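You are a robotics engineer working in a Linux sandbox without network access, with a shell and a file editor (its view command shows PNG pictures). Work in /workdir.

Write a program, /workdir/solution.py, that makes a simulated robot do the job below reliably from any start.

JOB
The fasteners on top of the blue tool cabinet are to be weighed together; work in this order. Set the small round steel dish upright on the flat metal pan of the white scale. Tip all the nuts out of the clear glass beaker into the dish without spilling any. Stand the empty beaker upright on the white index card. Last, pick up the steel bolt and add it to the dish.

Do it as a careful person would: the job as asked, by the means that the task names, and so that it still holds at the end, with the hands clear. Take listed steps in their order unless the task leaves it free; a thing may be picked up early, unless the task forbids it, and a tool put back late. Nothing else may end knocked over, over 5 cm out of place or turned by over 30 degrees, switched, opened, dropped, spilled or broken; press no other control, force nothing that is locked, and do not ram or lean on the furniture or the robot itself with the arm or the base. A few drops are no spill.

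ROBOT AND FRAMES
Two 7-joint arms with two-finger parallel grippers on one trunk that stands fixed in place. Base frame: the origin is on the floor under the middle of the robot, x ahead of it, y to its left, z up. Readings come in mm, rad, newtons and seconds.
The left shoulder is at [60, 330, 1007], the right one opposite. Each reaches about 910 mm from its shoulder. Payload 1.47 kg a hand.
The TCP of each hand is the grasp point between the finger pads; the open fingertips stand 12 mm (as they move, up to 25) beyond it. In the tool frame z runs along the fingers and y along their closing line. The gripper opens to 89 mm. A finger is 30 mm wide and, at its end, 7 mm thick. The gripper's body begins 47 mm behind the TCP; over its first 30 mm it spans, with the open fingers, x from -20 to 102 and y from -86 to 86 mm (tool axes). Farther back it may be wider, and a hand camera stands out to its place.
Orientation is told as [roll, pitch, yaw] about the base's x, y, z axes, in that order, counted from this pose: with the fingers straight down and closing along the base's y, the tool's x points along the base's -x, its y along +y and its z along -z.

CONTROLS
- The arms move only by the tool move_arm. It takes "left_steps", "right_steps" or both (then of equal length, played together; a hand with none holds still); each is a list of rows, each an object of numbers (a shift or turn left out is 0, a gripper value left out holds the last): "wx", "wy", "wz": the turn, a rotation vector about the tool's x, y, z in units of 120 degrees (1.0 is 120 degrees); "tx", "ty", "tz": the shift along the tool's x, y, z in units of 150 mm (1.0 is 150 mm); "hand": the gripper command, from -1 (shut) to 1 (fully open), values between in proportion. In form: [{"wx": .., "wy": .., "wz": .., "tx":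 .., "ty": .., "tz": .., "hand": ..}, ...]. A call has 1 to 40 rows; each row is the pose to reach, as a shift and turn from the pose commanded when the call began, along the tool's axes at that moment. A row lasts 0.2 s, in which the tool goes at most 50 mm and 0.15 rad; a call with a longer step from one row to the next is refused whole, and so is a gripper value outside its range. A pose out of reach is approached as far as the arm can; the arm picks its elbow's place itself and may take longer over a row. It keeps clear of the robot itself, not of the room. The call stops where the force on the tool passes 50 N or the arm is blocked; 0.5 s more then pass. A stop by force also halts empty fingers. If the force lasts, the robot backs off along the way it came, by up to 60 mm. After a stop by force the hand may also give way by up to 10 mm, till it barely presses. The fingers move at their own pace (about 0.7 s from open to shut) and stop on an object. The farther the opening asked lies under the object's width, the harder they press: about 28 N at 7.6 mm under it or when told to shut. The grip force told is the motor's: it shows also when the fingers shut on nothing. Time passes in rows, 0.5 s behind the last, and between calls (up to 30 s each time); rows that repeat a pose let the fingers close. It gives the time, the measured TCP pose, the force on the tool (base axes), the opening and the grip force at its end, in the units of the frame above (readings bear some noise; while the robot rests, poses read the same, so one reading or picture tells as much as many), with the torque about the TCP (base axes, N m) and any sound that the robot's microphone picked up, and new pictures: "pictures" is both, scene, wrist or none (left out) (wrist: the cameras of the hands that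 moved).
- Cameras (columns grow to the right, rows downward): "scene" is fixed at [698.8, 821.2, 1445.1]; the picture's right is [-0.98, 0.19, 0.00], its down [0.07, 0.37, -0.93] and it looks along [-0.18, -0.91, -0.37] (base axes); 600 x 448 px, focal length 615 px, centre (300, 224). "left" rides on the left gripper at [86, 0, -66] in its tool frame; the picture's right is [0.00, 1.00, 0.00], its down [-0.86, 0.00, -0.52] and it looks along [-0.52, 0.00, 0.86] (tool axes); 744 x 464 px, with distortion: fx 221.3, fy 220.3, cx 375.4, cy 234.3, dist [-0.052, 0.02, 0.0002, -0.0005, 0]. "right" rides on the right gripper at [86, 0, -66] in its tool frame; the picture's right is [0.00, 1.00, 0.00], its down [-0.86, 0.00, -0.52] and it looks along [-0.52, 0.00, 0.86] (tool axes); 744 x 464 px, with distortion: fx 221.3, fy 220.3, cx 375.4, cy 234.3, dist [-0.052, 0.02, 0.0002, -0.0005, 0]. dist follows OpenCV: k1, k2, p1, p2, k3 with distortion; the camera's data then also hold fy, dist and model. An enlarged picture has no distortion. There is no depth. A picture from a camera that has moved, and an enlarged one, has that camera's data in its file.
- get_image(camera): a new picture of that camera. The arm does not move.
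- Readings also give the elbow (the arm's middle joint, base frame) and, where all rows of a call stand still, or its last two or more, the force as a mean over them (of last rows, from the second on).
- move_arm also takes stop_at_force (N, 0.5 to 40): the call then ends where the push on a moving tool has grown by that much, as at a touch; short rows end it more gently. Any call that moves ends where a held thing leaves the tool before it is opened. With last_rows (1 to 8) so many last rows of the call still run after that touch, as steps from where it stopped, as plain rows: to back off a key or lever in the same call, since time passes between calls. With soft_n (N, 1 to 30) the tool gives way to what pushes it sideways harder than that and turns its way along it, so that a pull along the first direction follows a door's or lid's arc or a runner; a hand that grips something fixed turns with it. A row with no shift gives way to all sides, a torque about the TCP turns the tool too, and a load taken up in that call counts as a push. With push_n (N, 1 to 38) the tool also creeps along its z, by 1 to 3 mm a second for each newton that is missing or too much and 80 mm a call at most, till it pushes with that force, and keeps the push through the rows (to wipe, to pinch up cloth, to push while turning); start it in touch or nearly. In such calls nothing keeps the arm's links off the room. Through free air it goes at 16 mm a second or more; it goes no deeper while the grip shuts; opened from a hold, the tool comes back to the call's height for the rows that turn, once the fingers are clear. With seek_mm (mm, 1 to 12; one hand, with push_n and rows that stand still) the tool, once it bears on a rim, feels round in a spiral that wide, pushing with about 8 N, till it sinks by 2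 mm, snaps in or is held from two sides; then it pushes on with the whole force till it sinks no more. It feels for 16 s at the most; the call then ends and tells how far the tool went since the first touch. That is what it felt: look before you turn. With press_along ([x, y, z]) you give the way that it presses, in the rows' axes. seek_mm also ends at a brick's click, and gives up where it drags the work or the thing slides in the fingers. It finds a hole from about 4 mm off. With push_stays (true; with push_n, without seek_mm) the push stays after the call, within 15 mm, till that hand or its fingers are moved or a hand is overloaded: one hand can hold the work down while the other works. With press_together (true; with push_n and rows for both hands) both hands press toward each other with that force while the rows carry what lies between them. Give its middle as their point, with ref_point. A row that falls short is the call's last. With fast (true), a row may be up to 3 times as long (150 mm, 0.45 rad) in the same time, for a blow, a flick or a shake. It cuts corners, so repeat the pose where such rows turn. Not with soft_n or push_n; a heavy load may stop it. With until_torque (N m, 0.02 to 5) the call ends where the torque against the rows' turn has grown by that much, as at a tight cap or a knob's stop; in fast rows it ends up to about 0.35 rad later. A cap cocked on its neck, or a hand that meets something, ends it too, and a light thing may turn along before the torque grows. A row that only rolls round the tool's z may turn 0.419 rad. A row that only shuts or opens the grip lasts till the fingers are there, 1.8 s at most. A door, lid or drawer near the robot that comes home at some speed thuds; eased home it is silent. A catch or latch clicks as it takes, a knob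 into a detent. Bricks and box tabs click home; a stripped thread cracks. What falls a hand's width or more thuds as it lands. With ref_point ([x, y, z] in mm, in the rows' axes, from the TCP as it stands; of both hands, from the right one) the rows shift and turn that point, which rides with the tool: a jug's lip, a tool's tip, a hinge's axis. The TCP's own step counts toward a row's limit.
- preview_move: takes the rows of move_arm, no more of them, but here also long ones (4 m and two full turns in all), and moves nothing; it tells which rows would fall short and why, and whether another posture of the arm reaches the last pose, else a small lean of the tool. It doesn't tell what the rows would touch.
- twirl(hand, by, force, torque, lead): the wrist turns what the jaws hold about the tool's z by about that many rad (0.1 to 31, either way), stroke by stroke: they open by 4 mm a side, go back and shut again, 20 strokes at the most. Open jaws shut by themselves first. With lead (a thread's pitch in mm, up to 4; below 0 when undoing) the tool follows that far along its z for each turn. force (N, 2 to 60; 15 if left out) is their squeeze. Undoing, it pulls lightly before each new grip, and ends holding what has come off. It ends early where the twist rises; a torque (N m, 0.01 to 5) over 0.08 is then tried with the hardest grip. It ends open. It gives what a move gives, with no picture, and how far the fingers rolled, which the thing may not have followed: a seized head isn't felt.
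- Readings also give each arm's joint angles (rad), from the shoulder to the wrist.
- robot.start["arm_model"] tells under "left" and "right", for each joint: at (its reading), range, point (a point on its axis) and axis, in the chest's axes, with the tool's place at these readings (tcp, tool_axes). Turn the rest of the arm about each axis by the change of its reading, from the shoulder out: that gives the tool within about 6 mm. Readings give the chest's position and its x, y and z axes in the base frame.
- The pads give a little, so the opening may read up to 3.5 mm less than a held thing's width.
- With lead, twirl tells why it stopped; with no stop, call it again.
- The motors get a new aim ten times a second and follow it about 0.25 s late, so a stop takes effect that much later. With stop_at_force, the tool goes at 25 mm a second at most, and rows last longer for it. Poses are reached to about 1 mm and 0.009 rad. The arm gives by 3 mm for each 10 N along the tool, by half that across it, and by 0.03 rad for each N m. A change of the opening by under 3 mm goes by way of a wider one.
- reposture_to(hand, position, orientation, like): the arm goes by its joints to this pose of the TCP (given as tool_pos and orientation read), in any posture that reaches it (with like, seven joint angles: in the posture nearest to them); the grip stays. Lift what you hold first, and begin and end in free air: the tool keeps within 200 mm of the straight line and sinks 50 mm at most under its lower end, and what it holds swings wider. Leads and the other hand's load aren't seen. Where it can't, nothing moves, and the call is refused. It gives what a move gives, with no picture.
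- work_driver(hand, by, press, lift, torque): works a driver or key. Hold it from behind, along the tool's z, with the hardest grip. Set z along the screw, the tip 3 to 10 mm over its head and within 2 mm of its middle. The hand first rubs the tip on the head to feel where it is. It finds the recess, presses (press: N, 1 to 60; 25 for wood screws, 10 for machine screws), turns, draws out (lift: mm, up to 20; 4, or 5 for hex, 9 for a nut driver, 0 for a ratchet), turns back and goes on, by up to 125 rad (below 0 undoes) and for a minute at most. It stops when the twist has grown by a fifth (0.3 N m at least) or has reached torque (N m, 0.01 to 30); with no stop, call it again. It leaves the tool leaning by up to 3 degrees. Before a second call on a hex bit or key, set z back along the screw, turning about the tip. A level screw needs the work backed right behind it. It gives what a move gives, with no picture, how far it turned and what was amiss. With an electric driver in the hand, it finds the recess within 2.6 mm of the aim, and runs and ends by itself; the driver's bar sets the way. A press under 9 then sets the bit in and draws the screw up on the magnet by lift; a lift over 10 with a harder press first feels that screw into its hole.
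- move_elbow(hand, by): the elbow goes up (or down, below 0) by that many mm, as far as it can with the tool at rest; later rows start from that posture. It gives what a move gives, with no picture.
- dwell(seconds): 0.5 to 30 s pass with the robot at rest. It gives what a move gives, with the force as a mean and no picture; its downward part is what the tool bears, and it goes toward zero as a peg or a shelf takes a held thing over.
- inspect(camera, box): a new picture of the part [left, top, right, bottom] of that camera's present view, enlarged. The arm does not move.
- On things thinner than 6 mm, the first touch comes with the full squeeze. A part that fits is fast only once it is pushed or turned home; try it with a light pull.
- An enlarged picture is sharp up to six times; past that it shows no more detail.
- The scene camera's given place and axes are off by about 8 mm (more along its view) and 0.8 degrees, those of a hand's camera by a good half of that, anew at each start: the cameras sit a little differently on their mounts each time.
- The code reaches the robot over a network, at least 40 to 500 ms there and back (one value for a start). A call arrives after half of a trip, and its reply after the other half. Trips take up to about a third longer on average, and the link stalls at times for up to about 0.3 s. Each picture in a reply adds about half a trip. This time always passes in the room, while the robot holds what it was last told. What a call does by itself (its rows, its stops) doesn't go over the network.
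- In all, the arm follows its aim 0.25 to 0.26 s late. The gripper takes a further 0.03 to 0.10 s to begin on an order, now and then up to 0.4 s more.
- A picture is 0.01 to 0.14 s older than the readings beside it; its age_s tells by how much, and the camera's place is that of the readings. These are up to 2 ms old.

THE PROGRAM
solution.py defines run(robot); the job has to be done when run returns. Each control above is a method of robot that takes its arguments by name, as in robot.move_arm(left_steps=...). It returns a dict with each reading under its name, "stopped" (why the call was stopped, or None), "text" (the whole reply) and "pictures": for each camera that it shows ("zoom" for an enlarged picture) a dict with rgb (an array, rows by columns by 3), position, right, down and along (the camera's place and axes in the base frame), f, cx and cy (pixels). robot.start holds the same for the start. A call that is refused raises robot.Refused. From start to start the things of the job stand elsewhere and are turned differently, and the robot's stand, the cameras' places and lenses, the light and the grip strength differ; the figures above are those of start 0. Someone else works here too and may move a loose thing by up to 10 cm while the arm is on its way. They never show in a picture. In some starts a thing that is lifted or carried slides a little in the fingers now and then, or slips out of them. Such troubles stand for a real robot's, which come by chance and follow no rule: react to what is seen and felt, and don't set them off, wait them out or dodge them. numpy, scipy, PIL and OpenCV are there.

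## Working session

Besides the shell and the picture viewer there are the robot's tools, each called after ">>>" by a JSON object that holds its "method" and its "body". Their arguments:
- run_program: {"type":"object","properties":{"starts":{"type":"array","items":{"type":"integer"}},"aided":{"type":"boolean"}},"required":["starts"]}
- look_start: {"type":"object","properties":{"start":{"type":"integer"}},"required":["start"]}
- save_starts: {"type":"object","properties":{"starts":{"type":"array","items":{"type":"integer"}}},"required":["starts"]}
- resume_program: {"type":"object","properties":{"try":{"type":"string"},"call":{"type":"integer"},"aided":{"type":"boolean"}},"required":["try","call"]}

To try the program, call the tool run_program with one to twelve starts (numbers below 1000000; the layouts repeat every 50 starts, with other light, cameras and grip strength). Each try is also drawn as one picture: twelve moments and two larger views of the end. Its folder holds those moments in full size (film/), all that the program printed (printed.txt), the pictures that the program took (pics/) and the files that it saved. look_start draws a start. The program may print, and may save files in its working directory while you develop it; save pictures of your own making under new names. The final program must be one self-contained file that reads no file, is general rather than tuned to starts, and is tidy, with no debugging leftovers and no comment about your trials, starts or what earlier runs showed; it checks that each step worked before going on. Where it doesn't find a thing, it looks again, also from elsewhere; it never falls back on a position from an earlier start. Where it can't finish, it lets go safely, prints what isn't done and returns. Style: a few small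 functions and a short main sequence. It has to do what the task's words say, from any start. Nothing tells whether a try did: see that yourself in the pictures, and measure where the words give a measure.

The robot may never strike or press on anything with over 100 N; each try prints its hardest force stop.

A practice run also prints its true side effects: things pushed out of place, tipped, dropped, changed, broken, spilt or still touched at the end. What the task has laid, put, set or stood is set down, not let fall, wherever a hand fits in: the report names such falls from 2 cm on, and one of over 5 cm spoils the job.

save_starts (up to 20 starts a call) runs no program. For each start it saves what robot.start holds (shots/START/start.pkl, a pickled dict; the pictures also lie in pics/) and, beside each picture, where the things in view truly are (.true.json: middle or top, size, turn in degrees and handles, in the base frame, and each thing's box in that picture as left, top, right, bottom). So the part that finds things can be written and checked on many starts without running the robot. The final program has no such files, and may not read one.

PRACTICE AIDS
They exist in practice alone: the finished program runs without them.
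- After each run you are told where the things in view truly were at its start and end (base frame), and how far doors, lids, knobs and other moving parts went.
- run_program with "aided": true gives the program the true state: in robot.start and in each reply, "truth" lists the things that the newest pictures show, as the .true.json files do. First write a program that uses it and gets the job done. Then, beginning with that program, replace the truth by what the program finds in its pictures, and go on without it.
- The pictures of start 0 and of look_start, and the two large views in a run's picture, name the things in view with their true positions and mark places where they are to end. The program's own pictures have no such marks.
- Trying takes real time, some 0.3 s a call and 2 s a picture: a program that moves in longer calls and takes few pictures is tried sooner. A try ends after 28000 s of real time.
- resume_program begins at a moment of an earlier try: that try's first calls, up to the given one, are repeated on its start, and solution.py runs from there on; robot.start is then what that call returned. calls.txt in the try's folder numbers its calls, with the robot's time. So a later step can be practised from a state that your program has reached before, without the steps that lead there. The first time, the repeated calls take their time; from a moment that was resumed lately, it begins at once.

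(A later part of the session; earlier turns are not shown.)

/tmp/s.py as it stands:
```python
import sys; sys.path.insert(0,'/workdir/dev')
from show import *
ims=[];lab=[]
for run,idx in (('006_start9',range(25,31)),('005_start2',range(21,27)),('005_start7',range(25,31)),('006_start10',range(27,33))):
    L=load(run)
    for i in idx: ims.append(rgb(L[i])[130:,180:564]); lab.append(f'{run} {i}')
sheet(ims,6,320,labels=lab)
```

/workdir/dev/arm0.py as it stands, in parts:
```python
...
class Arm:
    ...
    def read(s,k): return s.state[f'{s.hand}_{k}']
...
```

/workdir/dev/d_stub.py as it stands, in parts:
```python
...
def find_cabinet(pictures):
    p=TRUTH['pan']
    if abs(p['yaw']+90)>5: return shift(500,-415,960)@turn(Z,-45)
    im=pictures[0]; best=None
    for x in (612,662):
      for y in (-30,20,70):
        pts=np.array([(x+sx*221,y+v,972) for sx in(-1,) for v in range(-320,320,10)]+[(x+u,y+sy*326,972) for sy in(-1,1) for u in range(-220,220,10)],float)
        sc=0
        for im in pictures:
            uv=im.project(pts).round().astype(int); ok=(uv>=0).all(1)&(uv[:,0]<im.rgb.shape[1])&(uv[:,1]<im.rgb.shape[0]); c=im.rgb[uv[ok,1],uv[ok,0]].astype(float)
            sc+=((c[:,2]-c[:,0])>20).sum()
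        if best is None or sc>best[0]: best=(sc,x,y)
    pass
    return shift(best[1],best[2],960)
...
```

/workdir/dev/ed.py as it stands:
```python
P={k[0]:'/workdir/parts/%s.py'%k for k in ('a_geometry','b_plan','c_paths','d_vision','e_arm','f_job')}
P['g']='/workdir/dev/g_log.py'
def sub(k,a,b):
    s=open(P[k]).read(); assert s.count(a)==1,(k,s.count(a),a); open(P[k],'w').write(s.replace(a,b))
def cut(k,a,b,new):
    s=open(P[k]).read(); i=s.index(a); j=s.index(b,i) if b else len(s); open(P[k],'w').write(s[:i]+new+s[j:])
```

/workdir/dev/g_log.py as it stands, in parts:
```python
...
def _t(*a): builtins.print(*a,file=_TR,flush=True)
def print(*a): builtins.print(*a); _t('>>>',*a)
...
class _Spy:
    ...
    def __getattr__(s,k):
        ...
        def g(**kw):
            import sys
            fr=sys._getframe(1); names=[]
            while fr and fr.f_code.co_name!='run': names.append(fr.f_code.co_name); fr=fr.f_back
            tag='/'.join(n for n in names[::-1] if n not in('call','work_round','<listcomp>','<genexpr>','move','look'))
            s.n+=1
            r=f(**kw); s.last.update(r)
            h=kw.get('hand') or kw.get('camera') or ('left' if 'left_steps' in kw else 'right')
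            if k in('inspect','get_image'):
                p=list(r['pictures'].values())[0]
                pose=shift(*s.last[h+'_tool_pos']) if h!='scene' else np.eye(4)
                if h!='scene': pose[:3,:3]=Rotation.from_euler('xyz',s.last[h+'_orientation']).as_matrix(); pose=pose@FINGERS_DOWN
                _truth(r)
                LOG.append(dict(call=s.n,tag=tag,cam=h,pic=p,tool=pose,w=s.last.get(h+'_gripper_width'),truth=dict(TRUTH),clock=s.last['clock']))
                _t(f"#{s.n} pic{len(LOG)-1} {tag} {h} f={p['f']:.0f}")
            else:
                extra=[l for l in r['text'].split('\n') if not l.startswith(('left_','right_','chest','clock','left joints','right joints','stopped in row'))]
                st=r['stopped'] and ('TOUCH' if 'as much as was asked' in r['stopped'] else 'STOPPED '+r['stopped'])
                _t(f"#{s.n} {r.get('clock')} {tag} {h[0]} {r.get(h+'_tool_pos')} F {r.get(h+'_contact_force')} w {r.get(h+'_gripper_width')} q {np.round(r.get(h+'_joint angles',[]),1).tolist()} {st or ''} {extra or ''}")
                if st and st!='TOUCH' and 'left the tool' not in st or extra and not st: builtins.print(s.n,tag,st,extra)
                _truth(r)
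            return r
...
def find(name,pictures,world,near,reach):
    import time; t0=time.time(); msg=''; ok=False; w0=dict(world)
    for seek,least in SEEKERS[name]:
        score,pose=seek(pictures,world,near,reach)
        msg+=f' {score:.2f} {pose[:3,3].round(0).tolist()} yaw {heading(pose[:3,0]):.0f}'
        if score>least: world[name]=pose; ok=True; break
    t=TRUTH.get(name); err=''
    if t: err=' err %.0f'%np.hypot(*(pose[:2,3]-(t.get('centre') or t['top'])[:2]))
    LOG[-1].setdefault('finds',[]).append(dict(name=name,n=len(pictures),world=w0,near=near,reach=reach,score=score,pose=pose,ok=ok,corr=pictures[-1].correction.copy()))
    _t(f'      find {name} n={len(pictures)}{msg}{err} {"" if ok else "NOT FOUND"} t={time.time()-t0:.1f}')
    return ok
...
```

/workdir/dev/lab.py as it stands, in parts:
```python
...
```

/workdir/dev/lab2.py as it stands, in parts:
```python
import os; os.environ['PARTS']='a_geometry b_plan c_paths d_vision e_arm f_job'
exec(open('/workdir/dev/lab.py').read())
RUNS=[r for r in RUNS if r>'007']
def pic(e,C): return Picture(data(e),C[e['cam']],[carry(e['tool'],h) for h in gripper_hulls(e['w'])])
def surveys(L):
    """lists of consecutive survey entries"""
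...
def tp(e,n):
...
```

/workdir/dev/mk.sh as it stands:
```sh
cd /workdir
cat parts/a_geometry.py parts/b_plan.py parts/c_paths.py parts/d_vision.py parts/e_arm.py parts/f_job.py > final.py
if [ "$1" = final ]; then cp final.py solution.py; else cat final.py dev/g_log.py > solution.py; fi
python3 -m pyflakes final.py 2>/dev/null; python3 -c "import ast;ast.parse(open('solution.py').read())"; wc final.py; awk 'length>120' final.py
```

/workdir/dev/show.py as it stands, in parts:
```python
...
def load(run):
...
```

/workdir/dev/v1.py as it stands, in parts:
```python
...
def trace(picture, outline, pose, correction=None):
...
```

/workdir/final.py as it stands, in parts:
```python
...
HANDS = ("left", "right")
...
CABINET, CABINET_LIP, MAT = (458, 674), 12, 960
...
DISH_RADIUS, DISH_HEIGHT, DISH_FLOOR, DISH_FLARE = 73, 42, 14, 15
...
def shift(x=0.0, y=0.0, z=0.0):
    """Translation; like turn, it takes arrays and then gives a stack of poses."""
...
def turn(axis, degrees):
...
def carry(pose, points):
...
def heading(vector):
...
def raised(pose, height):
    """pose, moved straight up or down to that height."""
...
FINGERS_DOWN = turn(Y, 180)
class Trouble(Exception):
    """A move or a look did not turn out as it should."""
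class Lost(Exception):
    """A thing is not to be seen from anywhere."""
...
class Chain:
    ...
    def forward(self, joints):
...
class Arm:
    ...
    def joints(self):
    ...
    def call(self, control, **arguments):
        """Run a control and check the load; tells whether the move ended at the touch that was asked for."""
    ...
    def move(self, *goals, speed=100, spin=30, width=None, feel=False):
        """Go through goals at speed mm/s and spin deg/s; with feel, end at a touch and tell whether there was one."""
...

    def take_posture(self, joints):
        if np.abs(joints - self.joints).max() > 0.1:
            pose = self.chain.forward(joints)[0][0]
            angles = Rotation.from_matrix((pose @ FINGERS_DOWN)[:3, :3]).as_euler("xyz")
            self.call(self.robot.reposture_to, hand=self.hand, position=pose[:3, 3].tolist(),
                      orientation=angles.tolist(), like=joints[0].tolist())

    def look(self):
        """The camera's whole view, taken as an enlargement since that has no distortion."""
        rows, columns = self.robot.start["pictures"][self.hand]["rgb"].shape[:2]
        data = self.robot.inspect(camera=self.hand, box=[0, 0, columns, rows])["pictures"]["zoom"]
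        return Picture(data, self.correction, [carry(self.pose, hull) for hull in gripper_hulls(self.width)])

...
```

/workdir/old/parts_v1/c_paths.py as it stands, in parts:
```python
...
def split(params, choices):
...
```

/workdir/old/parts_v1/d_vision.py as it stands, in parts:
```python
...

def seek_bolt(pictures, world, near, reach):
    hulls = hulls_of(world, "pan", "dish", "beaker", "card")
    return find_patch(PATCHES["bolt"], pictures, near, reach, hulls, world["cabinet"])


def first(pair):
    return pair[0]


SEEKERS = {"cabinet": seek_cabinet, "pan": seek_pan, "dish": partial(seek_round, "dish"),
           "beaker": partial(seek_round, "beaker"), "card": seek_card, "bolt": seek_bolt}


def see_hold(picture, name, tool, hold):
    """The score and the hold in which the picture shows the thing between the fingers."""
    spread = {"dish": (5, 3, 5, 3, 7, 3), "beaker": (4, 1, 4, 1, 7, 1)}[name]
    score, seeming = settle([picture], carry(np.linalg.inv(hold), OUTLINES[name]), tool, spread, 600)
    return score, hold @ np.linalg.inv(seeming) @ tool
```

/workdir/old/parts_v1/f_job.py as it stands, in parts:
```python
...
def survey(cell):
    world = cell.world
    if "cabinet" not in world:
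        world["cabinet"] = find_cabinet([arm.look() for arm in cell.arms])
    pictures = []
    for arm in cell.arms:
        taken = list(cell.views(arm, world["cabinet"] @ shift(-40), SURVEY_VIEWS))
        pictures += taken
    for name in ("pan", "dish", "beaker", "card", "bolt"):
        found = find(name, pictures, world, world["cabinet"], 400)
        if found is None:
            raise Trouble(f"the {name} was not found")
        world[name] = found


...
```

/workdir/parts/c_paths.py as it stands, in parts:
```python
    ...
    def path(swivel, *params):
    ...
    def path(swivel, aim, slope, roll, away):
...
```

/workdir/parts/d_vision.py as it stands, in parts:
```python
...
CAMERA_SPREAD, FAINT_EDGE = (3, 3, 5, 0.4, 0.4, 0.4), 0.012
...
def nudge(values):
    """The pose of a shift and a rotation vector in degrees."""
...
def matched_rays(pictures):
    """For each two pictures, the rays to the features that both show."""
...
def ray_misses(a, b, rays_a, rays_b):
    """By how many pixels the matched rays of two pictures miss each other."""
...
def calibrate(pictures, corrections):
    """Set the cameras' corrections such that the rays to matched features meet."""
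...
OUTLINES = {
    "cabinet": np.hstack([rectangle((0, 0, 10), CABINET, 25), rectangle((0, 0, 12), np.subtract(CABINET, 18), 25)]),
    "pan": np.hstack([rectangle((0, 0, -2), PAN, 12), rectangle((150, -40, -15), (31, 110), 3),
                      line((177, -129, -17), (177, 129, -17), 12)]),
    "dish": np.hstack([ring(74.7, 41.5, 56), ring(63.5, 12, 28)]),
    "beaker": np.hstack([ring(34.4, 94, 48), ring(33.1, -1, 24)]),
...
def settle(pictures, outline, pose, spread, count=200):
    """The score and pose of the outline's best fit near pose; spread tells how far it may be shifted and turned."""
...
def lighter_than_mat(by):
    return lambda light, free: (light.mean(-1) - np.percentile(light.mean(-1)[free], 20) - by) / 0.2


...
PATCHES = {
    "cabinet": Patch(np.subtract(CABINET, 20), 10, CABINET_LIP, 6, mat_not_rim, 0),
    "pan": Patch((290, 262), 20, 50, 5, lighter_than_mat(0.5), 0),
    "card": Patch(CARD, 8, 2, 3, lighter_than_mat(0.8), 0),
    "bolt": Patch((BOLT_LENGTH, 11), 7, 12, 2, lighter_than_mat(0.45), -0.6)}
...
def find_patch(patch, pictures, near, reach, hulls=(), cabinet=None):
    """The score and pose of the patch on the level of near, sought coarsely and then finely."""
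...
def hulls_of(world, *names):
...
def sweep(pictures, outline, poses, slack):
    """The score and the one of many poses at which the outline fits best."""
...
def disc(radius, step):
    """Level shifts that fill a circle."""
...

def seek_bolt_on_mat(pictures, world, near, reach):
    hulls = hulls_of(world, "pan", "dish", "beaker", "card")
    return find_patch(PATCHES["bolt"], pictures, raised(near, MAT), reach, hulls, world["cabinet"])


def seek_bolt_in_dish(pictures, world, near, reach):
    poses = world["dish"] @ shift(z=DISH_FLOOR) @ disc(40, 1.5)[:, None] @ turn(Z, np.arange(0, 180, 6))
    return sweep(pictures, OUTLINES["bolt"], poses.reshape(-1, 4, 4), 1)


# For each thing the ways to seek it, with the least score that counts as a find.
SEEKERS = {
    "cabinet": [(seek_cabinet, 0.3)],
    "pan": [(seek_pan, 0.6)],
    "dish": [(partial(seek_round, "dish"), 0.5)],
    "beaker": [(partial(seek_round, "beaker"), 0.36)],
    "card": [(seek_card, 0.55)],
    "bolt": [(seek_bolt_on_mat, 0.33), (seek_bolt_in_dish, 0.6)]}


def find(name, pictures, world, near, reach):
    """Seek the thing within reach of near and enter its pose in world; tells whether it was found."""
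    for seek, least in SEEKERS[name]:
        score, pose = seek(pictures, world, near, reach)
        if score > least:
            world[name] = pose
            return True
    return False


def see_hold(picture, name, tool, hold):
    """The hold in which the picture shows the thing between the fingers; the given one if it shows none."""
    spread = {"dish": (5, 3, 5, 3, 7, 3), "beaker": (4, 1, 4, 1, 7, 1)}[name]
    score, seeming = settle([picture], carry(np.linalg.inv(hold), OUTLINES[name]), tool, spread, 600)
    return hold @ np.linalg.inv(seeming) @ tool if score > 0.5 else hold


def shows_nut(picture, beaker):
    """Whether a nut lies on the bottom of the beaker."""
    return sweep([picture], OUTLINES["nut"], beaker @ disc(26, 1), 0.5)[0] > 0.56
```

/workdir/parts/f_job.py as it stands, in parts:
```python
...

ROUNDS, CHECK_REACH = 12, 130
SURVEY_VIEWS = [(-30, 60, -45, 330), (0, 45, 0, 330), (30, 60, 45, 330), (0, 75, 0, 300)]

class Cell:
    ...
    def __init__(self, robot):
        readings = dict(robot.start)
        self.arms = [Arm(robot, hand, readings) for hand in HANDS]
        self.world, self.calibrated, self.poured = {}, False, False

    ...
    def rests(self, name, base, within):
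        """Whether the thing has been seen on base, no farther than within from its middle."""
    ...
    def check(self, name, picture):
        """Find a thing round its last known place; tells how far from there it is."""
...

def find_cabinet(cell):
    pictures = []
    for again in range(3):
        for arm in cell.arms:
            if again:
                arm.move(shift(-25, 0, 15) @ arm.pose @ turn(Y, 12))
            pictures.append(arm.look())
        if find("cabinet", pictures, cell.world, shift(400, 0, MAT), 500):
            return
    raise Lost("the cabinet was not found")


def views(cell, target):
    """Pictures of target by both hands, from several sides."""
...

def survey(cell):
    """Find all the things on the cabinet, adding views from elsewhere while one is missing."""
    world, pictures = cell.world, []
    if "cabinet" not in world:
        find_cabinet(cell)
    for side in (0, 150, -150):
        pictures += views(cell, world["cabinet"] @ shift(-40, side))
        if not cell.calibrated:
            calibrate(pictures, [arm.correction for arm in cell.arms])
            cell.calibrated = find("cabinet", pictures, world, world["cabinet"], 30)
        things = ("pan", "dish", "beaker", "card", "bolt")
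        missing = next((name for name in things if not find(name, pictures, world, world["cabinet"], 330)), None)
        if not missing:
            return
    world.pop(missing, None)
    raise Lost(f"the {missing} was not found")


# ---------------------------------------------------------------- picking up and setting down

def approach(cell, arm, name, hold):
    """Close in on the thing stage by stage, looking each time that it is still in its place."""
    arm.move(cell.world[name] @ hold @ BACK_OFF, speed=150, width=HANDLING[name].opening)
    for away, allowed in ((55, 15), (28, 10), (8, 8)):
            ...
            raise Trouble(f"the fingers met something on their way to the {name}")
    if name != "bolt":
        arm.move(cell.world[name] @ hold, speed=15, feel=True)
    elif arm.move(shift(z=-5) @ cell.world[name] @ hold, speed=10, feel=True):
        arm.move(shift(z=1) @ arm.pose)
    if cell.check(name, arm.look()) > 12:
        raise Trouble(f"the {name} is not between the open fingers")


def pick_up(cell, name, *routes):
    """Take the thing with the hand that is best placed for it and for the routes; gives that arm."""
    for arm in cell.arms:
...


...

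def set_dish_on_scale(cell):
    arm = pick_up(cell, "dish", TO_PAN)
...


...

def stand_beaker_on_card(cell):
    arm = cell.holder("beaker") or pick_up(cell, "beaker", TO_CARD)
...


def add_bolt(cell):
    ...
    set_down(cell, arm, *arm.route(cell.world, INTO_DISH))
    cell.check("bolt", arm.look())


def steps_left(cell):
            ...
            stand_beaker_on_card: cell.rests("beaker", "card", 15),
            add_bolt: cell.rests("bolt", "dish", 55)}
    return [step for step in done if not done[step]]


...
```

View /tmp/m.png

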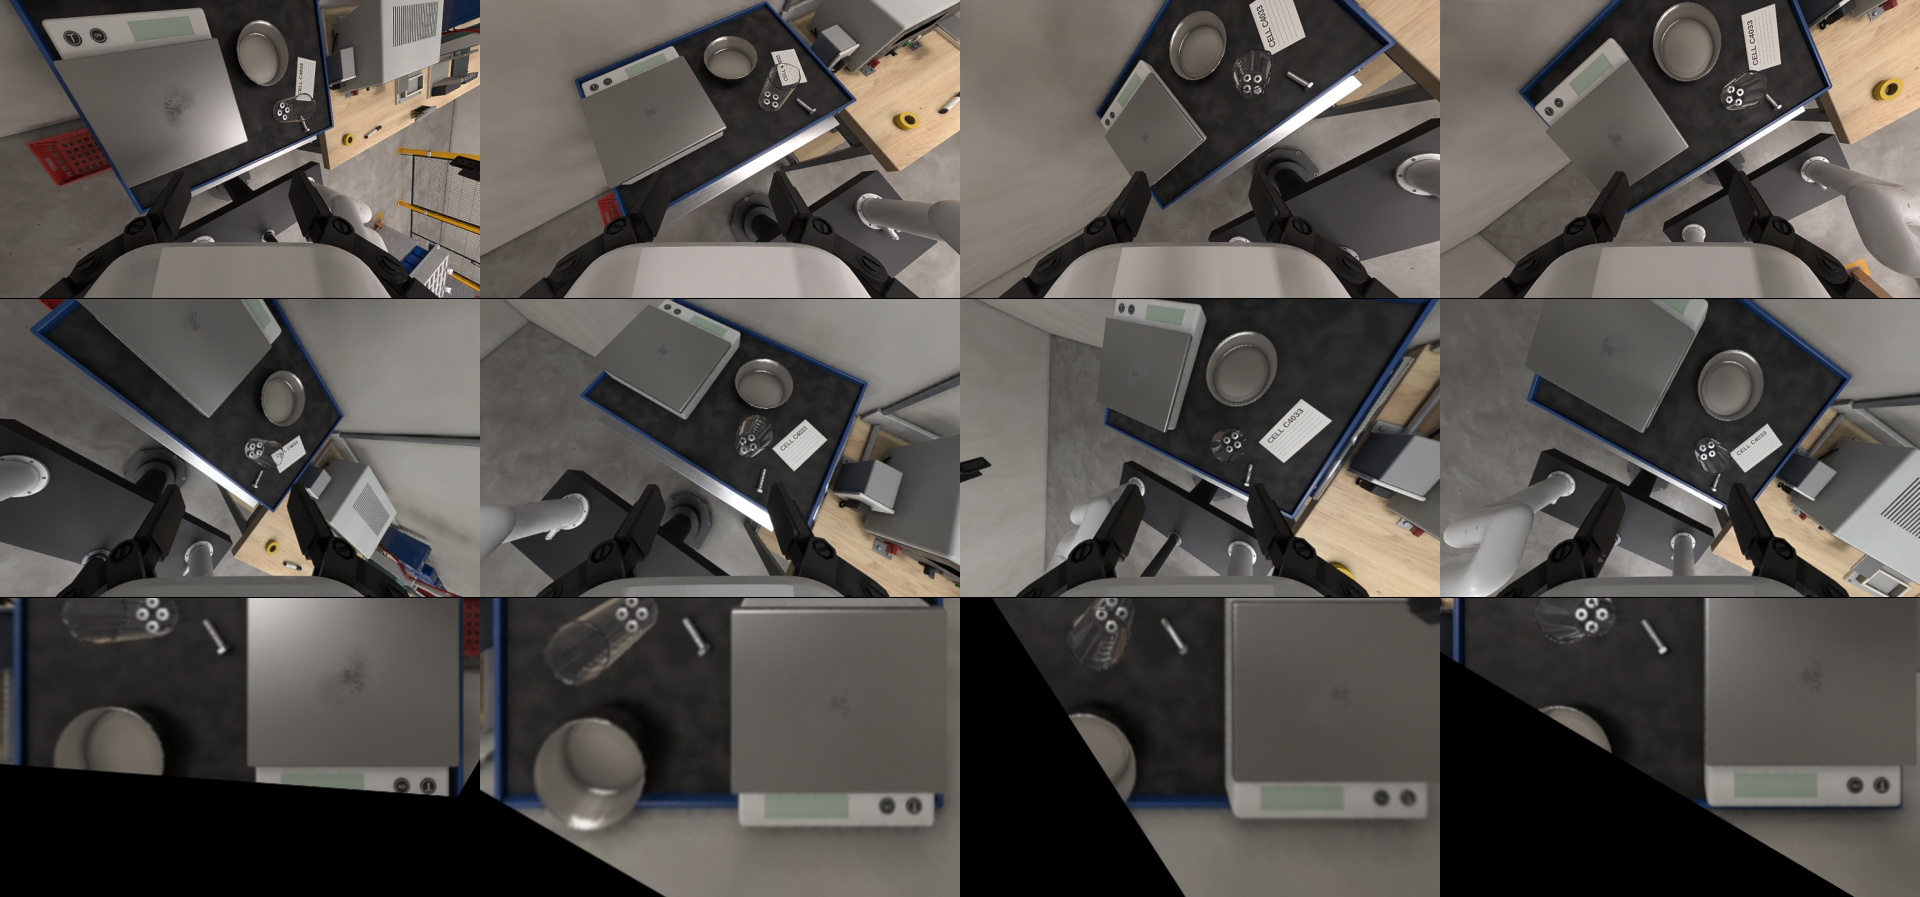

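```bash
cd /workdir && sed -n 36,43p runs/008_start23/calls.txt | cut -c1-260; grep -A3 "no way there" runs/008_start23/trace.txt | cut -c1-170
python3 - <<'EOF'
import sys; sys.path.insert(0,'/workdir/dev')
from ed import *
sub('d','''    return lambda light, free: (light.mean(-1) - np.percentile(light.mean(-1)[free], 20) - by) / 0.2''',
'''    """Goes by the red channel, in which the cabinet's blue rim is as dark as the mat."""
    return lambda light, free: (light[..., 0] - np.percentile(light[..., 0][free], 20) - by) / 0.2''')
EOF
cat > /tmp/t26.py <<'EOF'
exec(open('/workdir/dev/lab2.py').read())
np.set_printoptions(precision=1)
def calib(ms,corrections,w):
    def misses(values, pairs):
        for correction, change in zip(corrections, nudge(values.reshape(-1, 6) * CAMERA_SPREAD)):
            correction[:] = change
        return np.concatenate([np.repeat(0.1 * values,w)] + [ray_misses(*pair) for pair in pairs])
    values=np.zeros(12); misses(values,[])
    for limit in (12, 2, 1):
        near = [np.abs(ray_misses(*pair)) < limit for pair in ms]
        pairs = [(a, b, rays_a[keep], rays_b[keep]) for (a, b, rays_a, rays_b), keep in zip(ms, near)]
        values = least_squares(misses, values, args=(pairs,), loss="soft_l1", f_scale=0.3).x
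        misses(values, [])
for run in RUNS[int(sys.argv[1])::2]:
    L=load(run); S=surveys(L); C={h:np.eye(4) for h in HANDS}
    ps=[pic(e,C) for e in S[0]]; home=[pic(e,C) for e in L[:2]]; ms=list(matched_rays(home+ps)); e=S[0][-1]; out=run[4:]
    for w in (9,36,100):
        calib(ms,list(C.values()),w)
        s,P=settle(ps,OUTLINES['pan'],tp(e,'pan'),(3,3,4,0,0,1),150); s2,P2=settle(ps,OUTLINES['card'],tp(e,'card')@turn(Z,4),(3,3,4,0,0,2),150)
        out+=f' | z {C["left"][2,3]:.0f} {C["right"][2,3]:.0f} pan {s:.2f} {(P-tp(e,"pan"))[:3,3]} card {(P2-tp(e,"card"))[:3,3]}'
    print(out,flush=True)
EOF
(OMP_NUM_THREADS=1 python3 /tmp/t26.py 0 > /tmp/o0 &  OMP_NUM_THREADS=1 python3 /tmp/t26.py 1 > /tmp/o1; wait); cat /tmp/o0 /tmp/o1
```

```text
36 62.9 s inspect
37 64.3 s reposture_to
38 64.3 s inspect
39 71.4 s reposture_to
40 73.3 s reposture_to
41 73.4 s inspect
42 75.3 s reposture_to
43 75.4 s inspect
>>> Looking again: it found no way there; nothing moved
#40 71.4 survey/views/bring/take_posture r [249.3, -506.3, 1206.3] F [-0.4, 0.0, -0.7] w 88.6 q [-0.7, -0.9, -0.0, 2.1, -0.0, 1.6, 0.0]  
#41 73.3 survey/views/bring/take_posture l [540.1, 153.0, 1245.6] F [0.2, 0.2, -0.6] w 88.9 q [0.3, -0.1, -0.1, 1.5, 0.4, 1.4, -0.1]  
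#42 pic18 survey/views left f=212
start12 | z 10 3 pan 0.90 [-1.9  1.   0.3] card [0.3 0.8 1.4] | z 10 2 pan 0.90 [-1.8  1.2  0.4] card [0.4 0.7 1.3] | z 9 2 pan 0.90 [-1.6  1.3  0.8] card [0.4 0.5 1.6]
start5 | z 5 6 pan 0.91 [-1.5 -0.3 -1.3] card [-0.2  0.9 -0.1] | z 5 6 pan 0.91 [-1.4 -0.3 -1.2] card [-0.6  0.6 -0.1] | z 5 6 pan 0.91 [-1.4 -0.1 -1. ] card [-0.5  0.7  0.2]
start15 | z -8 4 pan 0.91 [-0.8  1.5  1.1] card [1.3 1.2 0.8] | z -8 4 pan 0.91 [-0.8  1.4  1. ] card [1.5 1.4 0.6] | z -8 5 pan 0.91 [-0.8  1.6  0.7] card [1.5 1.2 0.4]
start17 | z -4 1 pan 0.90 [-0.9  0.3  0.6] card [0.4 1.  0.4] | z -4 1 pan 0.90 [-0.9  0.1  0.6] card [0.2 1.  0.4] | z -3 1 pan 0.90 [-1.1  0.1  0.5] card [ 0.3  1.1 -0. ]
start19 | z -4 5 pan 0.90 [-0.   0.2  0.7] card [1.  0.3 1.1] | z -4 5 pan 0.90 [0.1 0.4 0.7] card [0.9 0.1 0.8] | z -4 5 pan 0.90 [0.1 0.2 0.7] card [0.9 0.3 1.1]
start21 | z -1 -3 pan 0.91 [-1.5  1.3  1.5] card [-0.   0.7  0.5] | z -1 -3 pan 0.91 [-1.5  1.2  1.4] card [-0.   0.7  0.3] | z -1 -3 pan 0.91 [-1.6  1.2  1.2] card [-0.   0.8  0.3]
start23 | z -8 -3 pan 0.91 [-0.3 -0.2 -0.2] card [0.2 0.6 0.5] | z -8 -2 pan 0.91 [-0.6 -0.4 -0.5] card [0.  0.9 0.6] | z -7 -1 pan 0.91 [-0.7 -0.6 -1. ] card [0.1 1.  0.2]
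start13 | z -3 7 pan 0.91 [-2.4  0.2 -0.9] card [-0.2  0.9  0.5] | z -3 7 pan 0.91 [-2.3  0.2 -0.6] card [-0.2  0.9  0.6] | z -3 6 pan 0.91 [-2.3  0.4 -0.5] card [-0.1  0.8  0.7]
start14 | z 2 7 pan 0.91 [-2.4 -1.  -2.1] card [-0.6  2.2 -0.6] | z 2 6 pan 0.91 [-2.3 -0.9 -1.9] card [-0.6  2.2 -0.5] | z 1 6 pan 0.91 [-2.2 -0.8 -1.3] card [-0.8  2.  -0.2]
start16 | z 8 -0 pan 0.92 [-0.3  0.4  0.3] card [1.  0.1 0.1] | z 8 -0 pan 0.92 [-0.2  0.3  0.6] card [ 1.  -0.1  0.1] | z 7 -1 pan 0.92 [-0.1  0.4  0.8] card [ 1.1 -0.2  0.4]
start18 | z -6 -7 pan 0.90 [0.4 1.4 0.1] card [ 0.5 -0.7  1. ] | z -6 -6 pan 0.90 [ 0.4  1.4 -0.2] card [0.3 0.1 1.2] | z -5 -5 pan 0.90 [ 0.5  1.1 -0.7] card [0.4 0.6 1.1]
start20 | z 8 2 pan 0.92 [-1.   1.1  0.6] card [0.6 0.5 0.5] | z 8 2 pan 0.92 [-0.7  1.1  0.8] card [0.7 0.4 0.5] | z 7 1 pan 0.92 [-0.4  1.3  1.1] card [0.7 0.1 0.7]
start22 | z -3 -4 pan 0.90 [-0.7  0.7  0.1] card [0.2 0.6 0.4] | z -2 -4 pan 0.90 [-0.9  0.5 -0. ] card [-0.   0.7  0.2] | z -2 -3 pan 0.90 [-0.8  0.4 -0.3] card [-0.2  0.9  0.1]
```

```bash
cd /workdir && python3 - <<'EOF'
import sys; sys.path.insert(0,'/workdir/dev')
from ed import *
cut('e','    def take_posture','    def look','''    def take_posture(self, joints, halvings=2):
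        """Go by the joints; where that is refused, try it in shorter stretches."""
        if np.abs(joints - self.joints).max() < 0.1:
            return
        pose = self.chain.forward(joints)[0][0]
        angles = Rotation.from_matrix((pose @ FINGERS_DOWN)[:3, :3]).as_euler("xyz")
        try:
            self.call(self.robot.reposture_to, hand=self.hand, position=pose[:3, 3].tolist(),
                      orientation=angles.tolist(), like=joints[0].tolist())
        except self.robot.Refused:
            if not halvings:
                raise
            for goal in ((self.joints + joints) / 2, joints):
                self.take_posture(goal, halvings - 1)

''')
sub('f','[(-30, 60, -45, 330), (0, 45, 0, 330), (30, 60, 45, 330), (0, 75, 0, 300)]','[(-30, 60, -45, 330), (0, 45, 0, 330), (30, 60, 45, 370), (0, 75, 0, 260)]')
sub('f','''def find_cabinet(cell):
    pictures = []''','''def find_cabinet(cell):
    """Look from where the hands are, or else from farther back; gives the pictures."""
    pictures = []''')
sub('f','''shift(400, 0, MAT), 500):
            return
''','''shift(400, 0, MAT), 500):
            return pictures
''')
sub('f','''    world, pictures = cell.world, []
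    if "cabinet" not in world:
        find_cabinet(cell)
''','''    world = cell.world
    pictures = [] if "cabinet" in world else find_cabinet(cell)
''')
sub('g','''            r=f(**kw); s.last.update(r)''','''            try: r=f(**kw)
            except s.Refused as ex:
                _t(f'#{s.n} {tag} REFUSED {ex}',{a:b for a,b in kw.items() if 'steps' not in a}); builtins.print('refused',tag); s.n-=1; raise
            s.last.update(r)''')
EOF
sh dev/mk.sh
cat > /tmp/t27.py <<'EOF'
exec(open('/workdir/dev/lab2.py').read())
for run in RUNS[int(sys.argv[1])::2]:
    if '23' in run: continue
    L=load(run); S=surveys(L); C={}
    for e in L:
        for f in e.get('finds',[]): C[e['cam']]=f['corr']
    out=run[4:]
    for s in (S[0],S[-1]):
        ps=[pic(e,C) for e in s]; f=s[-1]['finds'][-1]; W=f['world']
        sc,P=seek_bolt_on_mat(ps,W,W['cabinet'],330); out+=f' | {sc:.2f} e{np.hypot(*(P-tp(s[-1],"bolt"))[:2,3]):.0f}'
        if s is S[0]:
            out+=' card %.2f pan %.2f'%(find_patch(PATCHES['card'],ps,W['cabinet'],330,hulls_of(W,'pan','dish'),W['cabinet'])[0],find_patch(PATCHES['pan'],ps,W['cabinet'],330,(),W['cabinet'])[0])
    out+=' close'
    for e in L:
        for f in e.get('finds',[]):
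            if f['name']=='bolt' and f['n']==1:
                sc,P=seek_bolt_on_mat([pic(e,C)],f['world'],f['near'],130); out+=f' {sc:.2f}/{np.hypot(*(P-tp(e,"bolt"))[:2,3]):.0f}'
    print(out,flush=True)
EOF
(OMP_NUM_THREADS=1 python3 /tmp/t27.py 0 > /tmp/o0 &  OMP_NUM_THREADS=1 python3 /tmp/t27.py 1 > /tmp/o1; wait); cat /tmp/o0 /tmp/o1
```

```text
 1075  5918 48794 final.py
start12 | 0.81 e2 card 0.81 pan 0.57 | 0.07 e392 close 0.81/3 0.80/3 0.78/2 0.63/1 0.08/164
start5 | 0.72 e1 card 0.89 pan 0.51 | 0.24 e441 close 0.77/1 0.76/1 0.74/0 0.58/0 0.36/186
start15 | 0.76 e1 card 0.90 pan 0.50 | 0.28 e415 close 0.74/1 0.75/1 0.74/2 0.63/2 0.08/205
start17 | 0.77 e1 card 0.89 pan 0.58 | 0.04 e409 close 0.75/1 0.74/1 0.72/2 0.59/3 0.03/315
start19 | 0.76 e2 card 0.84 pan 0.46 | 0.30 e460 close 0.79/7 0.77/6 0.77/7 0.59/8 0.08/196
start21 | 0.66 e6 card 0.88 pan 0.47 | 0.28 e430 close 0.71/1 0.70/1 0.67/2 0.53/2 0.08/176
start13 | 0.75 e1 card 0.87 pan 0.56 | 0.27 e431 close 0.75/2 0.72/2 0.71/1 0.60/2 0.04/228
start14 | 0.76 e3 card 0.87 pan 0.45 | 0.19 e408 close 0.75/2 0.73/3 0.75/3 0.67/3 0.10/196
start16 | 0.66 e2 card 0.76 pan 0.42 | 0.07 e384 close 0.74/3 0.75/1 0.08/198 0.68/2 0.69/2 0.62/3 0.46/2 0.08/192
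start18 | 0.73 e1 card 0.82 pan 0.53 | 0.07 e352 close 0.80/2 0.79/3 0.81/3 0.68/3 0.03/316
start20 | 0.68 e1 card 0.85 pan 0.60 | 0.21 e456 close 0.75/1 0.74/0 0.71/0 0.55/1 0.43/187
start22 | 0.72 e1 card 0.89 pan 0.56 | 0.05 e360 close 0.78/1 0.76/1 0.72/1 0.57/3 0.03/314
```

```bash
cd /workdir && python3 - <<'EOF'
import sys; sys.path.insert(0,'/workdir/dev')
from ed import *
cut('d','def seek_bolt_in_dish','# For each','''def seek_bolt_in_dish(pictures, world, near, reach):
    poses = world["dish"] @ shift(z=DISH_FLOOR) @ disc(38, 3)[:, None] @ turn(Z, np.arange(0, 180, 9))
    pose = sweep(pictures, OUTLINES["bolt"], poses.reshape(-1, 4, 4), 1.5)[1]
    return settle(pictures, OUTLINES["bolt"], pose, (2, 2, 3, 0, 3, 4), 100)


''')
cut('d','def find(name','def see_hold','''def find(name, pictures, world, near, reach):
    """Seek the thing within reach of near and enter its pose in world; tells whether it was found."""
    finds = [(*seek(pictures, world, near, reach), least) for seek, least in SEEKERS[name]]
    margin, pose = max(((score - least, pose) for score, pose, least in finds), key=first)
    if margin > 0:
        world[name] = pose
    return margin > 0


''')
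sub('d','(seek_bolt_on_mat, 0.33), (seek_bolt_in_dish, 0.6)','(seek_bolt_on_mat, 0.4), (seek_bolt_in_dish, 0.65)')
cut('f','    if name != "bolt":','def pick_up','''    if name != "bolt":
        arm.move(cell.world[name] @ hold, speed=15, feel=True)
        if cell.check(name, arm.look()) > 12:
            raise Trouble(f"the {name} is not between the open fingers")
    elif arm.move(shift(z=-5) @ cell.world[name] @ hold, speed=10, feel=True):
        arm.move(shift(z=1) @ arm.pose)


''')
cut('g','    for seek,least in SEEKERS[name]:','    t=TRUTH.get(name); err','''    best=None
    for seek,least in SEEKERS[name]:
        score,pose=seek(pictures,world,near,reach)
        msg+=f' {score:.2f} {pose[:3,3].round(0).tolist()} yaw {heading(pose[:3,0]):.0f}'
        if best is None or score-least>best[0]: best=(score-least,score,pose)
    _,score,pose=best; ok=best[0]>0
    if ok: world[name]=pose
''')
EOF
sh dev/mk.sh
cat > /tmp/t28.py <<'EOF'
exec(open('/workdir/dev/lab2.py').read())
for run in RUNS[int(sys.argv[1])::2]:
    if '23' in run: continue
    L=load(run); S=surveys(L); C={}
    for e in L:
        for f in e.get('finds',[]): C[e['cam']]=f['corr']
    out=run[4:]; W=S[-1][-1]['finds'][-1]['world']; t=time.time()
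    out+=' final survey %.2f'%seek_bolt_in_dish([pic(e,C) for e in S[-1]],W,0,0)[0]+' (%.1fs)'%(time.time()-t)
    for e in L:
        if e['tag']=='add_bolt' and e['finds'][0]['name']=='bolt': out+=' close %.2f'%seek_bolt_in_dish([pic(e,C)],W,0,0)[0]
    out+=' | neg'
    for s in S[1:-1]:
        f=s[-1]['finds'][-1]
        if s[-1]['truth']['bolt']['centre'][2]<1000: out+=' S%.2f'%seek_bolt_in_dish([pic(e,C) for e in s],f['world'],0,0)[0]
    for e in L:
        if e['tag'].startswith(('pour_nuts/review','add_bolt/pick','stand')) : out+=' %.2f'%seek_bolt_in_dish([pic(e,C)],W,0,0)[0]
    print(out,flush=True)
EOF
(OMP_NUM_THREADS=1 python3 /tmp/t28.py 0 > /tmp/o0 &  OMP_NUM_THREADS=1 python3 /tmp/t28.py 1 > /tmp/o1; wait); cat /tmp/o0 /tmp/o1; grep -h "nut 0" runs/008*/trace.txt | tr -d '\n' | sed 's/  */ /g'
```

```text
 1075  5944 48940 final.py
start12 final survey 0.93 (0.9s) close 0.96 | neg S0.72 0.87 0.87 0.37 0.80 0.74 0.00 0.00 0.93 0.53 0.55 0.00
start5 final survey 0.90 (0.8s) close 0.89 | neg S0.57 S0.70 0.88 0.93 0.44 0.89 0.85 0.00 0.00 0.00 0.00 0.00 0.00
start15 final survey 0.93 (0.9s) close 0.96 | neg S0.70 0.85 0.73 0.38 0.69 0.77 0.83 0.00 0.80 0.50 0.00 0.00
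start17 final survey 0.93 (0.8s) close 0.95 | neg S0.66 0.81 0.73 0.39 0.61 0.78 0.01 0.00 0.85 0.88 0.91 0.55
start19 final survey 0.95 (0.8s) close 0.97 | neg 0.88 0.71 0.40 0.72 0.80 0.84 0.92 0.94 0.72 0.00 0.00
start21 final survey 0.86 (0.8s) close 0.95 | neg 0.91 0.80 0.34 0.67 0.76 0.89 0.93 0.00 0.00 0.00 0.00
start13 final survey 0.90 (0.9s) close 0.96 | neg 0.76 0.71 0.36 0.53 0.74 0.90 0.00 0.31 0.31 0.00 0.00
start14 final survey 0.89 (0.8s) close 0.96 | neg S0.59 0.86 0.60 0.40 0.53 0.69 0.00 0.00 0.63 0.57 0.65 0.19
start16 final survey 0.85 (0.8s) close 0.78 | neg S0.59 0.86 0.59 0.38 0.68 0.62 0.92 0.00 0.96 0.39 0.41 0.00 0.00 0.00 0.00
start18 final survey 0.84 (0.9s) close 0.83 | neg 0.91 0.72 0.71 0.72 0.67 0.00 0.00 0.00 0.00 0.00 0.00
start20 final survey 0.87 (0.8s) close 0.94 | neg S0.62 0.91 0.78 0.24 0.82 0.69 0.21 0.00 0.45 0.00 0.00 0.00
start22 final survey 0.95 (0.8s) close 0.93 | neg S0.53 0.69 0.80 0.60 0.77 0.66 0.00 0.00 0.57 0.71 0.01 0.00
 nut 0.38 nut 0.18 nut 0.26 nut 0.23 nut 0.25 nut 0.22 nut 0.32 nut 0.21 nut 0.26 nut 0.32 nut 0.21 nut 0.25 nut 0.34 nut 0.18 nut 0.18 nut 0.22 nut 0.25 nut 0.30
```

```bash
cd /workdir && python3 - <<'EOF'
import sys; sys.path.insert(0,'/workdir/dev')
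from ed import *
cut('d','def seek_bolt_on_mat','def see_hold','''def seek_bolt(pictures, world, near, reach):
    hulls = hulls_of(world, "pan", "dish", "beaker", "card")
    return find_patch(PATCHES["bolt"], pictures, raised(near, MAT), reach, hulls, world["cabinet"])


# For each thing the way to seek it, and the least score that counts as a find.
SEEKERS = {"cabinet": (seek_cabinet, 0.3), "pan": (seek_pan, 0.6), "dish": (partial(seek_round, "dish"), 0.5),
           "beaker": (partial(seek_round, "beaker"), 0.36), "card": (seek_card, 0.55), "bolt": (seek_bolt, 0.4)}


def find(name, pictures, world, near, reach):
    """Seek the thing within reach of near and enter its pose in world; tells whether it was found."""
    seek, least = SEEKERS[name]
    score, pose = seek(pictures, world, near, reach)
    if score > least:
        world[name] = pose
    return score > least


''')
s=open(P['d']).read()+'''

def shows_bolt(pictures, dish):
    """Whether the bolt lies in the dish."""
    poses = (disc(39, 1.5)[:, None] @ turn(Z, np.arange(0, 180, 6))).reshape(-1, 4, 4)
    fits = np.linalg.norm(carry(poses, np.outer((-24, 24), X)), axis=-1).max(1) < 46
    return sweep(pictures, OUTLINES["bolt"], dish @ shift(z=DISH_FLOOR + 2) @ poses[fits], 1)[0] > 0.62
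'''
open(P['d'],'w').write(s)
sub('f','self.world, self.calibrated, self.poured = {}, False, False','self.world = {}\n        self.calibrated = self.poured = self.bolt_added = False')
cut('f','def survey(cell)','# ---------------------------------------------------------------- picking','''def sighted(cell, name, pictures):
    """Whether the pictures account for the thing; a bolt that is not on the mat may be in the dish."""
    if name == "bolt" and cell.bolt_added or find(name, pictures, cell.world, cell.world["cabinet"], 330):
        return True
    if name == "bolt" and cell.poured:
        cell.bolt_added = shows_bolt(pictures, cell.world["dish"])
    return name == "bolt" and cell.bolt_added


def survey(cell):
    """Find all the things on the cabinet, adding views from elsewhere while one is missing."""
    world = cell.world
    pictures = [] if "cabinet" in world else find_cabinet(cell)
    for side in (0, 150, -150):
        pictures += views(cell, world["cabinet"] @ shift(-40, side))
        if not cell.calibrated:
            calibrate(pictures, [arm.correction for arm in cell.arms])
            cell.calibrated = find("cabinet", pictures, world, world["cabinet"], 30)
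        missing = next((name for name in THINGS if not sighted(cell, name, pictures)), None)
        if not missing:
            return
    world.pop(missing, None)
    raise Lost(f"the {missing} was not found")


''')
sub('f','ROUNDS, CHECK_REACH = 12, 130','THINGS, ROUNDS, CHECK_REACH = ("pan", "dish", "beaker", "card", "bolt"), 12, 130')
sub('f','    cell.check("bolt", arm.look())','    cell.bolt_added = shows_bolt([arm.look()], cell.world["dish"])')
sub('f','cell.rests("bolt", "dish", 55)','cell.bolt_added')
cut('g','    best=None\n','    t=TRUTH.get(name); err','''    seek,least=SEEKERS[name]
    score,pose=seek(pictures,world,near,reach); ok=score>least
    msg+=f' {score:.2f} {pose[:3,3].round(0).tolist()} yaw {heading(pose[:3,0]):.0f}'
    if ok: world[name]=pose
''')
cut('g','def shows_nut','_pp=','''_sweep=sweep
def sweep(*a):
    global _SW
    _SW=_sweep(*a); return _SW
_sn,_sb=shows_nut,shows_bolt
def shows_nut(*a):
    r=_sn(*a); _t(f'      nut {_SW[0]:.2f}'); return r
def shows_bolt(*a):
    r=_sb(*a); _t(f'      indish {_SW[0]:.2f} n={len(a[0])}'); return r
''')
EOF
sh dev/mk.sh
cat > /tmp/t28.py <<'EOF'
exec(open('/workdir/dev/lab2.py').read())
_sweep=sweep
def sweep(*a):
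    global SW
    SW=_sweep(*a); return SW
def sb(ps,W): shows_bolt(ps,W['dish']); return SW[0]
for run in RUNS[int(sys.argv[1])::2]:
    if '23' in run: continue
    L=load(run); S=surveys(L); C={}
    for e in L:
        for f in e.get('finds',[]): C[e['cam']]=f['corr']
    out=run[4:]; W=S[-1][-1]['finds'][-1]['world']; t=time.time()
    out+=' final survey %.2f'%sb([pic(e,C) for e in S[-1]],W)+' (%.1fs)'%(time.time()-t)
    for e in L:
        if e['tag']=='add_bolt' and e['finds'][0]['name']=='bolt': out+=' close %.2f'%sb([pic(e,C)],e['finds'][0]['world'])
    out+=' | neg'
    for s in S[:-1]:
        f=s[-1]['finds'][-1]
        if s[-1]['truth']['bolt']['centre'][2]<1000: out+=' S%.2f'%sb([pic(e,C) for e in s],f['world'])
    print(out,flush=True)
EOF
(OMP_NUM_THREADS=1 python3 /tmp/t28.py 0 > /tmp/o0 &  OMP_NUM_THREADS=1 python3 /tmp/t28.py 1 > /tmp/o1; wait); cat /tmp/o0 /tmp/o1
cat > dev/sum.py <<'EOF'
"""python3 dev/sum.py 009  : score ranges and errors over the runs with these prefixes"""
import sys,glob,re,collections,numpy as np
ST=collections.defaultdict(list)
for p in sorted(f for a in sys.argv[1:] for f in glob.glob(f'/workdir/runs/{a}*/trace.txt')):
    run=p.split('/')[-2]; tag=''
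    for l in open(p):
        m=re.match(r'#\d+ pic\d+ (\S+)',l)
        if m: tag=m[1].replace('set_dish_on_scale','dish').replace('stand_beaker_on_card','stand').replace('/pick_up/approach','/app').replace('/review_hold','').split('/views')[0]
        m=re.match(r'\s+find (\w+) n=(\d+) (\S+) .*?(?:err (\d+))? +(NOT FOUND)? t=',l)
        if m and not m[5]: ST[tag,m[1]].append((float(m[3]),float(m[4] or 0),run))
        if m and m[5]: print('  not found',run,tag,l.strip()[:70])
        m=re.match(r'\s+(hold \w+|nut|indish) (-?\d\.\d+)',l)
        if m: ST['',m[1]].append((float(m[2]),0,run))
        m=re.match(r'\s+plan (\w+)',l)
for k,v in sorted(ST.items()):
    s=np.array([x[0] for x in v]); e=np.array([x[1] for x in v])
    print(f'{k[0]:22s}{k[1]:12s} n={len(v):3d} min {s.min():.2f} ({v[s.argmin()][2][9:]}) med {np.median(s):.2f} max {s.max():.2f}'+(f'  err med {np.median(e):.0f} max {e.max():.0f} ({v[e.argmax()][2][9:]})' if e.max() else ''))
EOF
python3 dev/sum.py 007 008 | grep -v "not found"
```

```text
 1080  5986 49249 final.py
start12 final survey 0.87 (1.8s) close 0.91 | neg S0.56 S0.56
start5 final survey 0.81 (1.6s) close 0.83 | neg S0.48 S0.48 S0.56
start15 final survey 0.89 (1.5s) close 0.92 | neg S0.56 S0.55
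start17 final survey 0.87 (1.4s) close 0.90 | neg S0.58 S0.48
start19 final survey 0.90 (1.5s) close 0.90 | neg S0.57
start21 final survey 0.75 (1.5s) close 0.91 | neg S0.59
start13 final survey 0.86 (1.7s) close 0.93 | neg S0.60
start14 final survey 0.82 (1.5s) close 0.93 | neg S0.57 S0.45
start16 final survey 0.75 (1.7s) close 0.75 | neg S0.54 S0.48
start18 final survey 0.80 (1.5s) close 0.75 | neg S0.58
start20 final survey 0.82 (1.5s) close 0.90 | neg S0.58 S0.58
start22 final survey 0.92 (1.6s) close 0.85 | neg S0.55 S0.45
                      hold beaker  n= 72 min 0.67 (13) med 0.81 max 0.92
                      hold dish    n= 12 min 0.74 (13) med 0.83 max 0.87
                      nut          n= 24 min 0.18 (14) med 0.25 max 0.75
add_bolt              bolt         n= 12 min 0.03 (17) med 0.08 max 0.25  err med 5 max 10 (16)
add_bolt              dish         n= 12 min 0.60 (12) med 0.81 max 0.85  err med 2 max 6 (12)
add_bolt/app          bolt         n= 50 min 0.45 (16) med 0.74 max 0.81  err med 2 max 8 (19)
dish                  dish         n= 12 min 0.74 (13) med 0.84 max 0.87  err med 1 max 3 (13)
dish/app              dish         n= 67 min 0.67 (15) med 0.92 max 0.96  err med 2 max 16 (22)
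pour_nuts             dish         n= 24 min 0.62 (15) med 0.79 max 0.86  err med 2 max 6 (13)
pour_nuts/app         beaker       n= 48 min 0.53 (13) med 0.64 max 0.80  err med 2 max 6 (15)
stand                 beaker       n= 12 min 0.64 (18) med 0.68 max 0.73  err med 2 max 6 (21)
stand                 card         n= 24 min 0.71 (17) med 0.91 max 0.94  err med 1 max 3 (15)
survey                beaker       n= 65 min 0.48 (12) med 0.58 max 0.65  err med 4 max 6 (13)
survey                bolt         n= 65 min 0.05 (22) med 0.38 max 0.81  err med 355 max 505 (15)
survey                cabinet      n= 13 min 0.35 (15) med 0.45 max 0.55
survey                card         n= 65 min 0.84 (15) med 0.94 max 0.99  err med 3 max 6 (15)
survey                dish         n= 65 min 0.72 (15) med 0.75 max 0.92  err med 2 max 5 (15)
survey                pan          n= 65 min 0.83 (15) med 0.87 max 0.92  err med 3 max 5 (13)
survey/find_cabinet   cabinet      n= 13 min 0.40 (22) med 0.51 max 0.56
```

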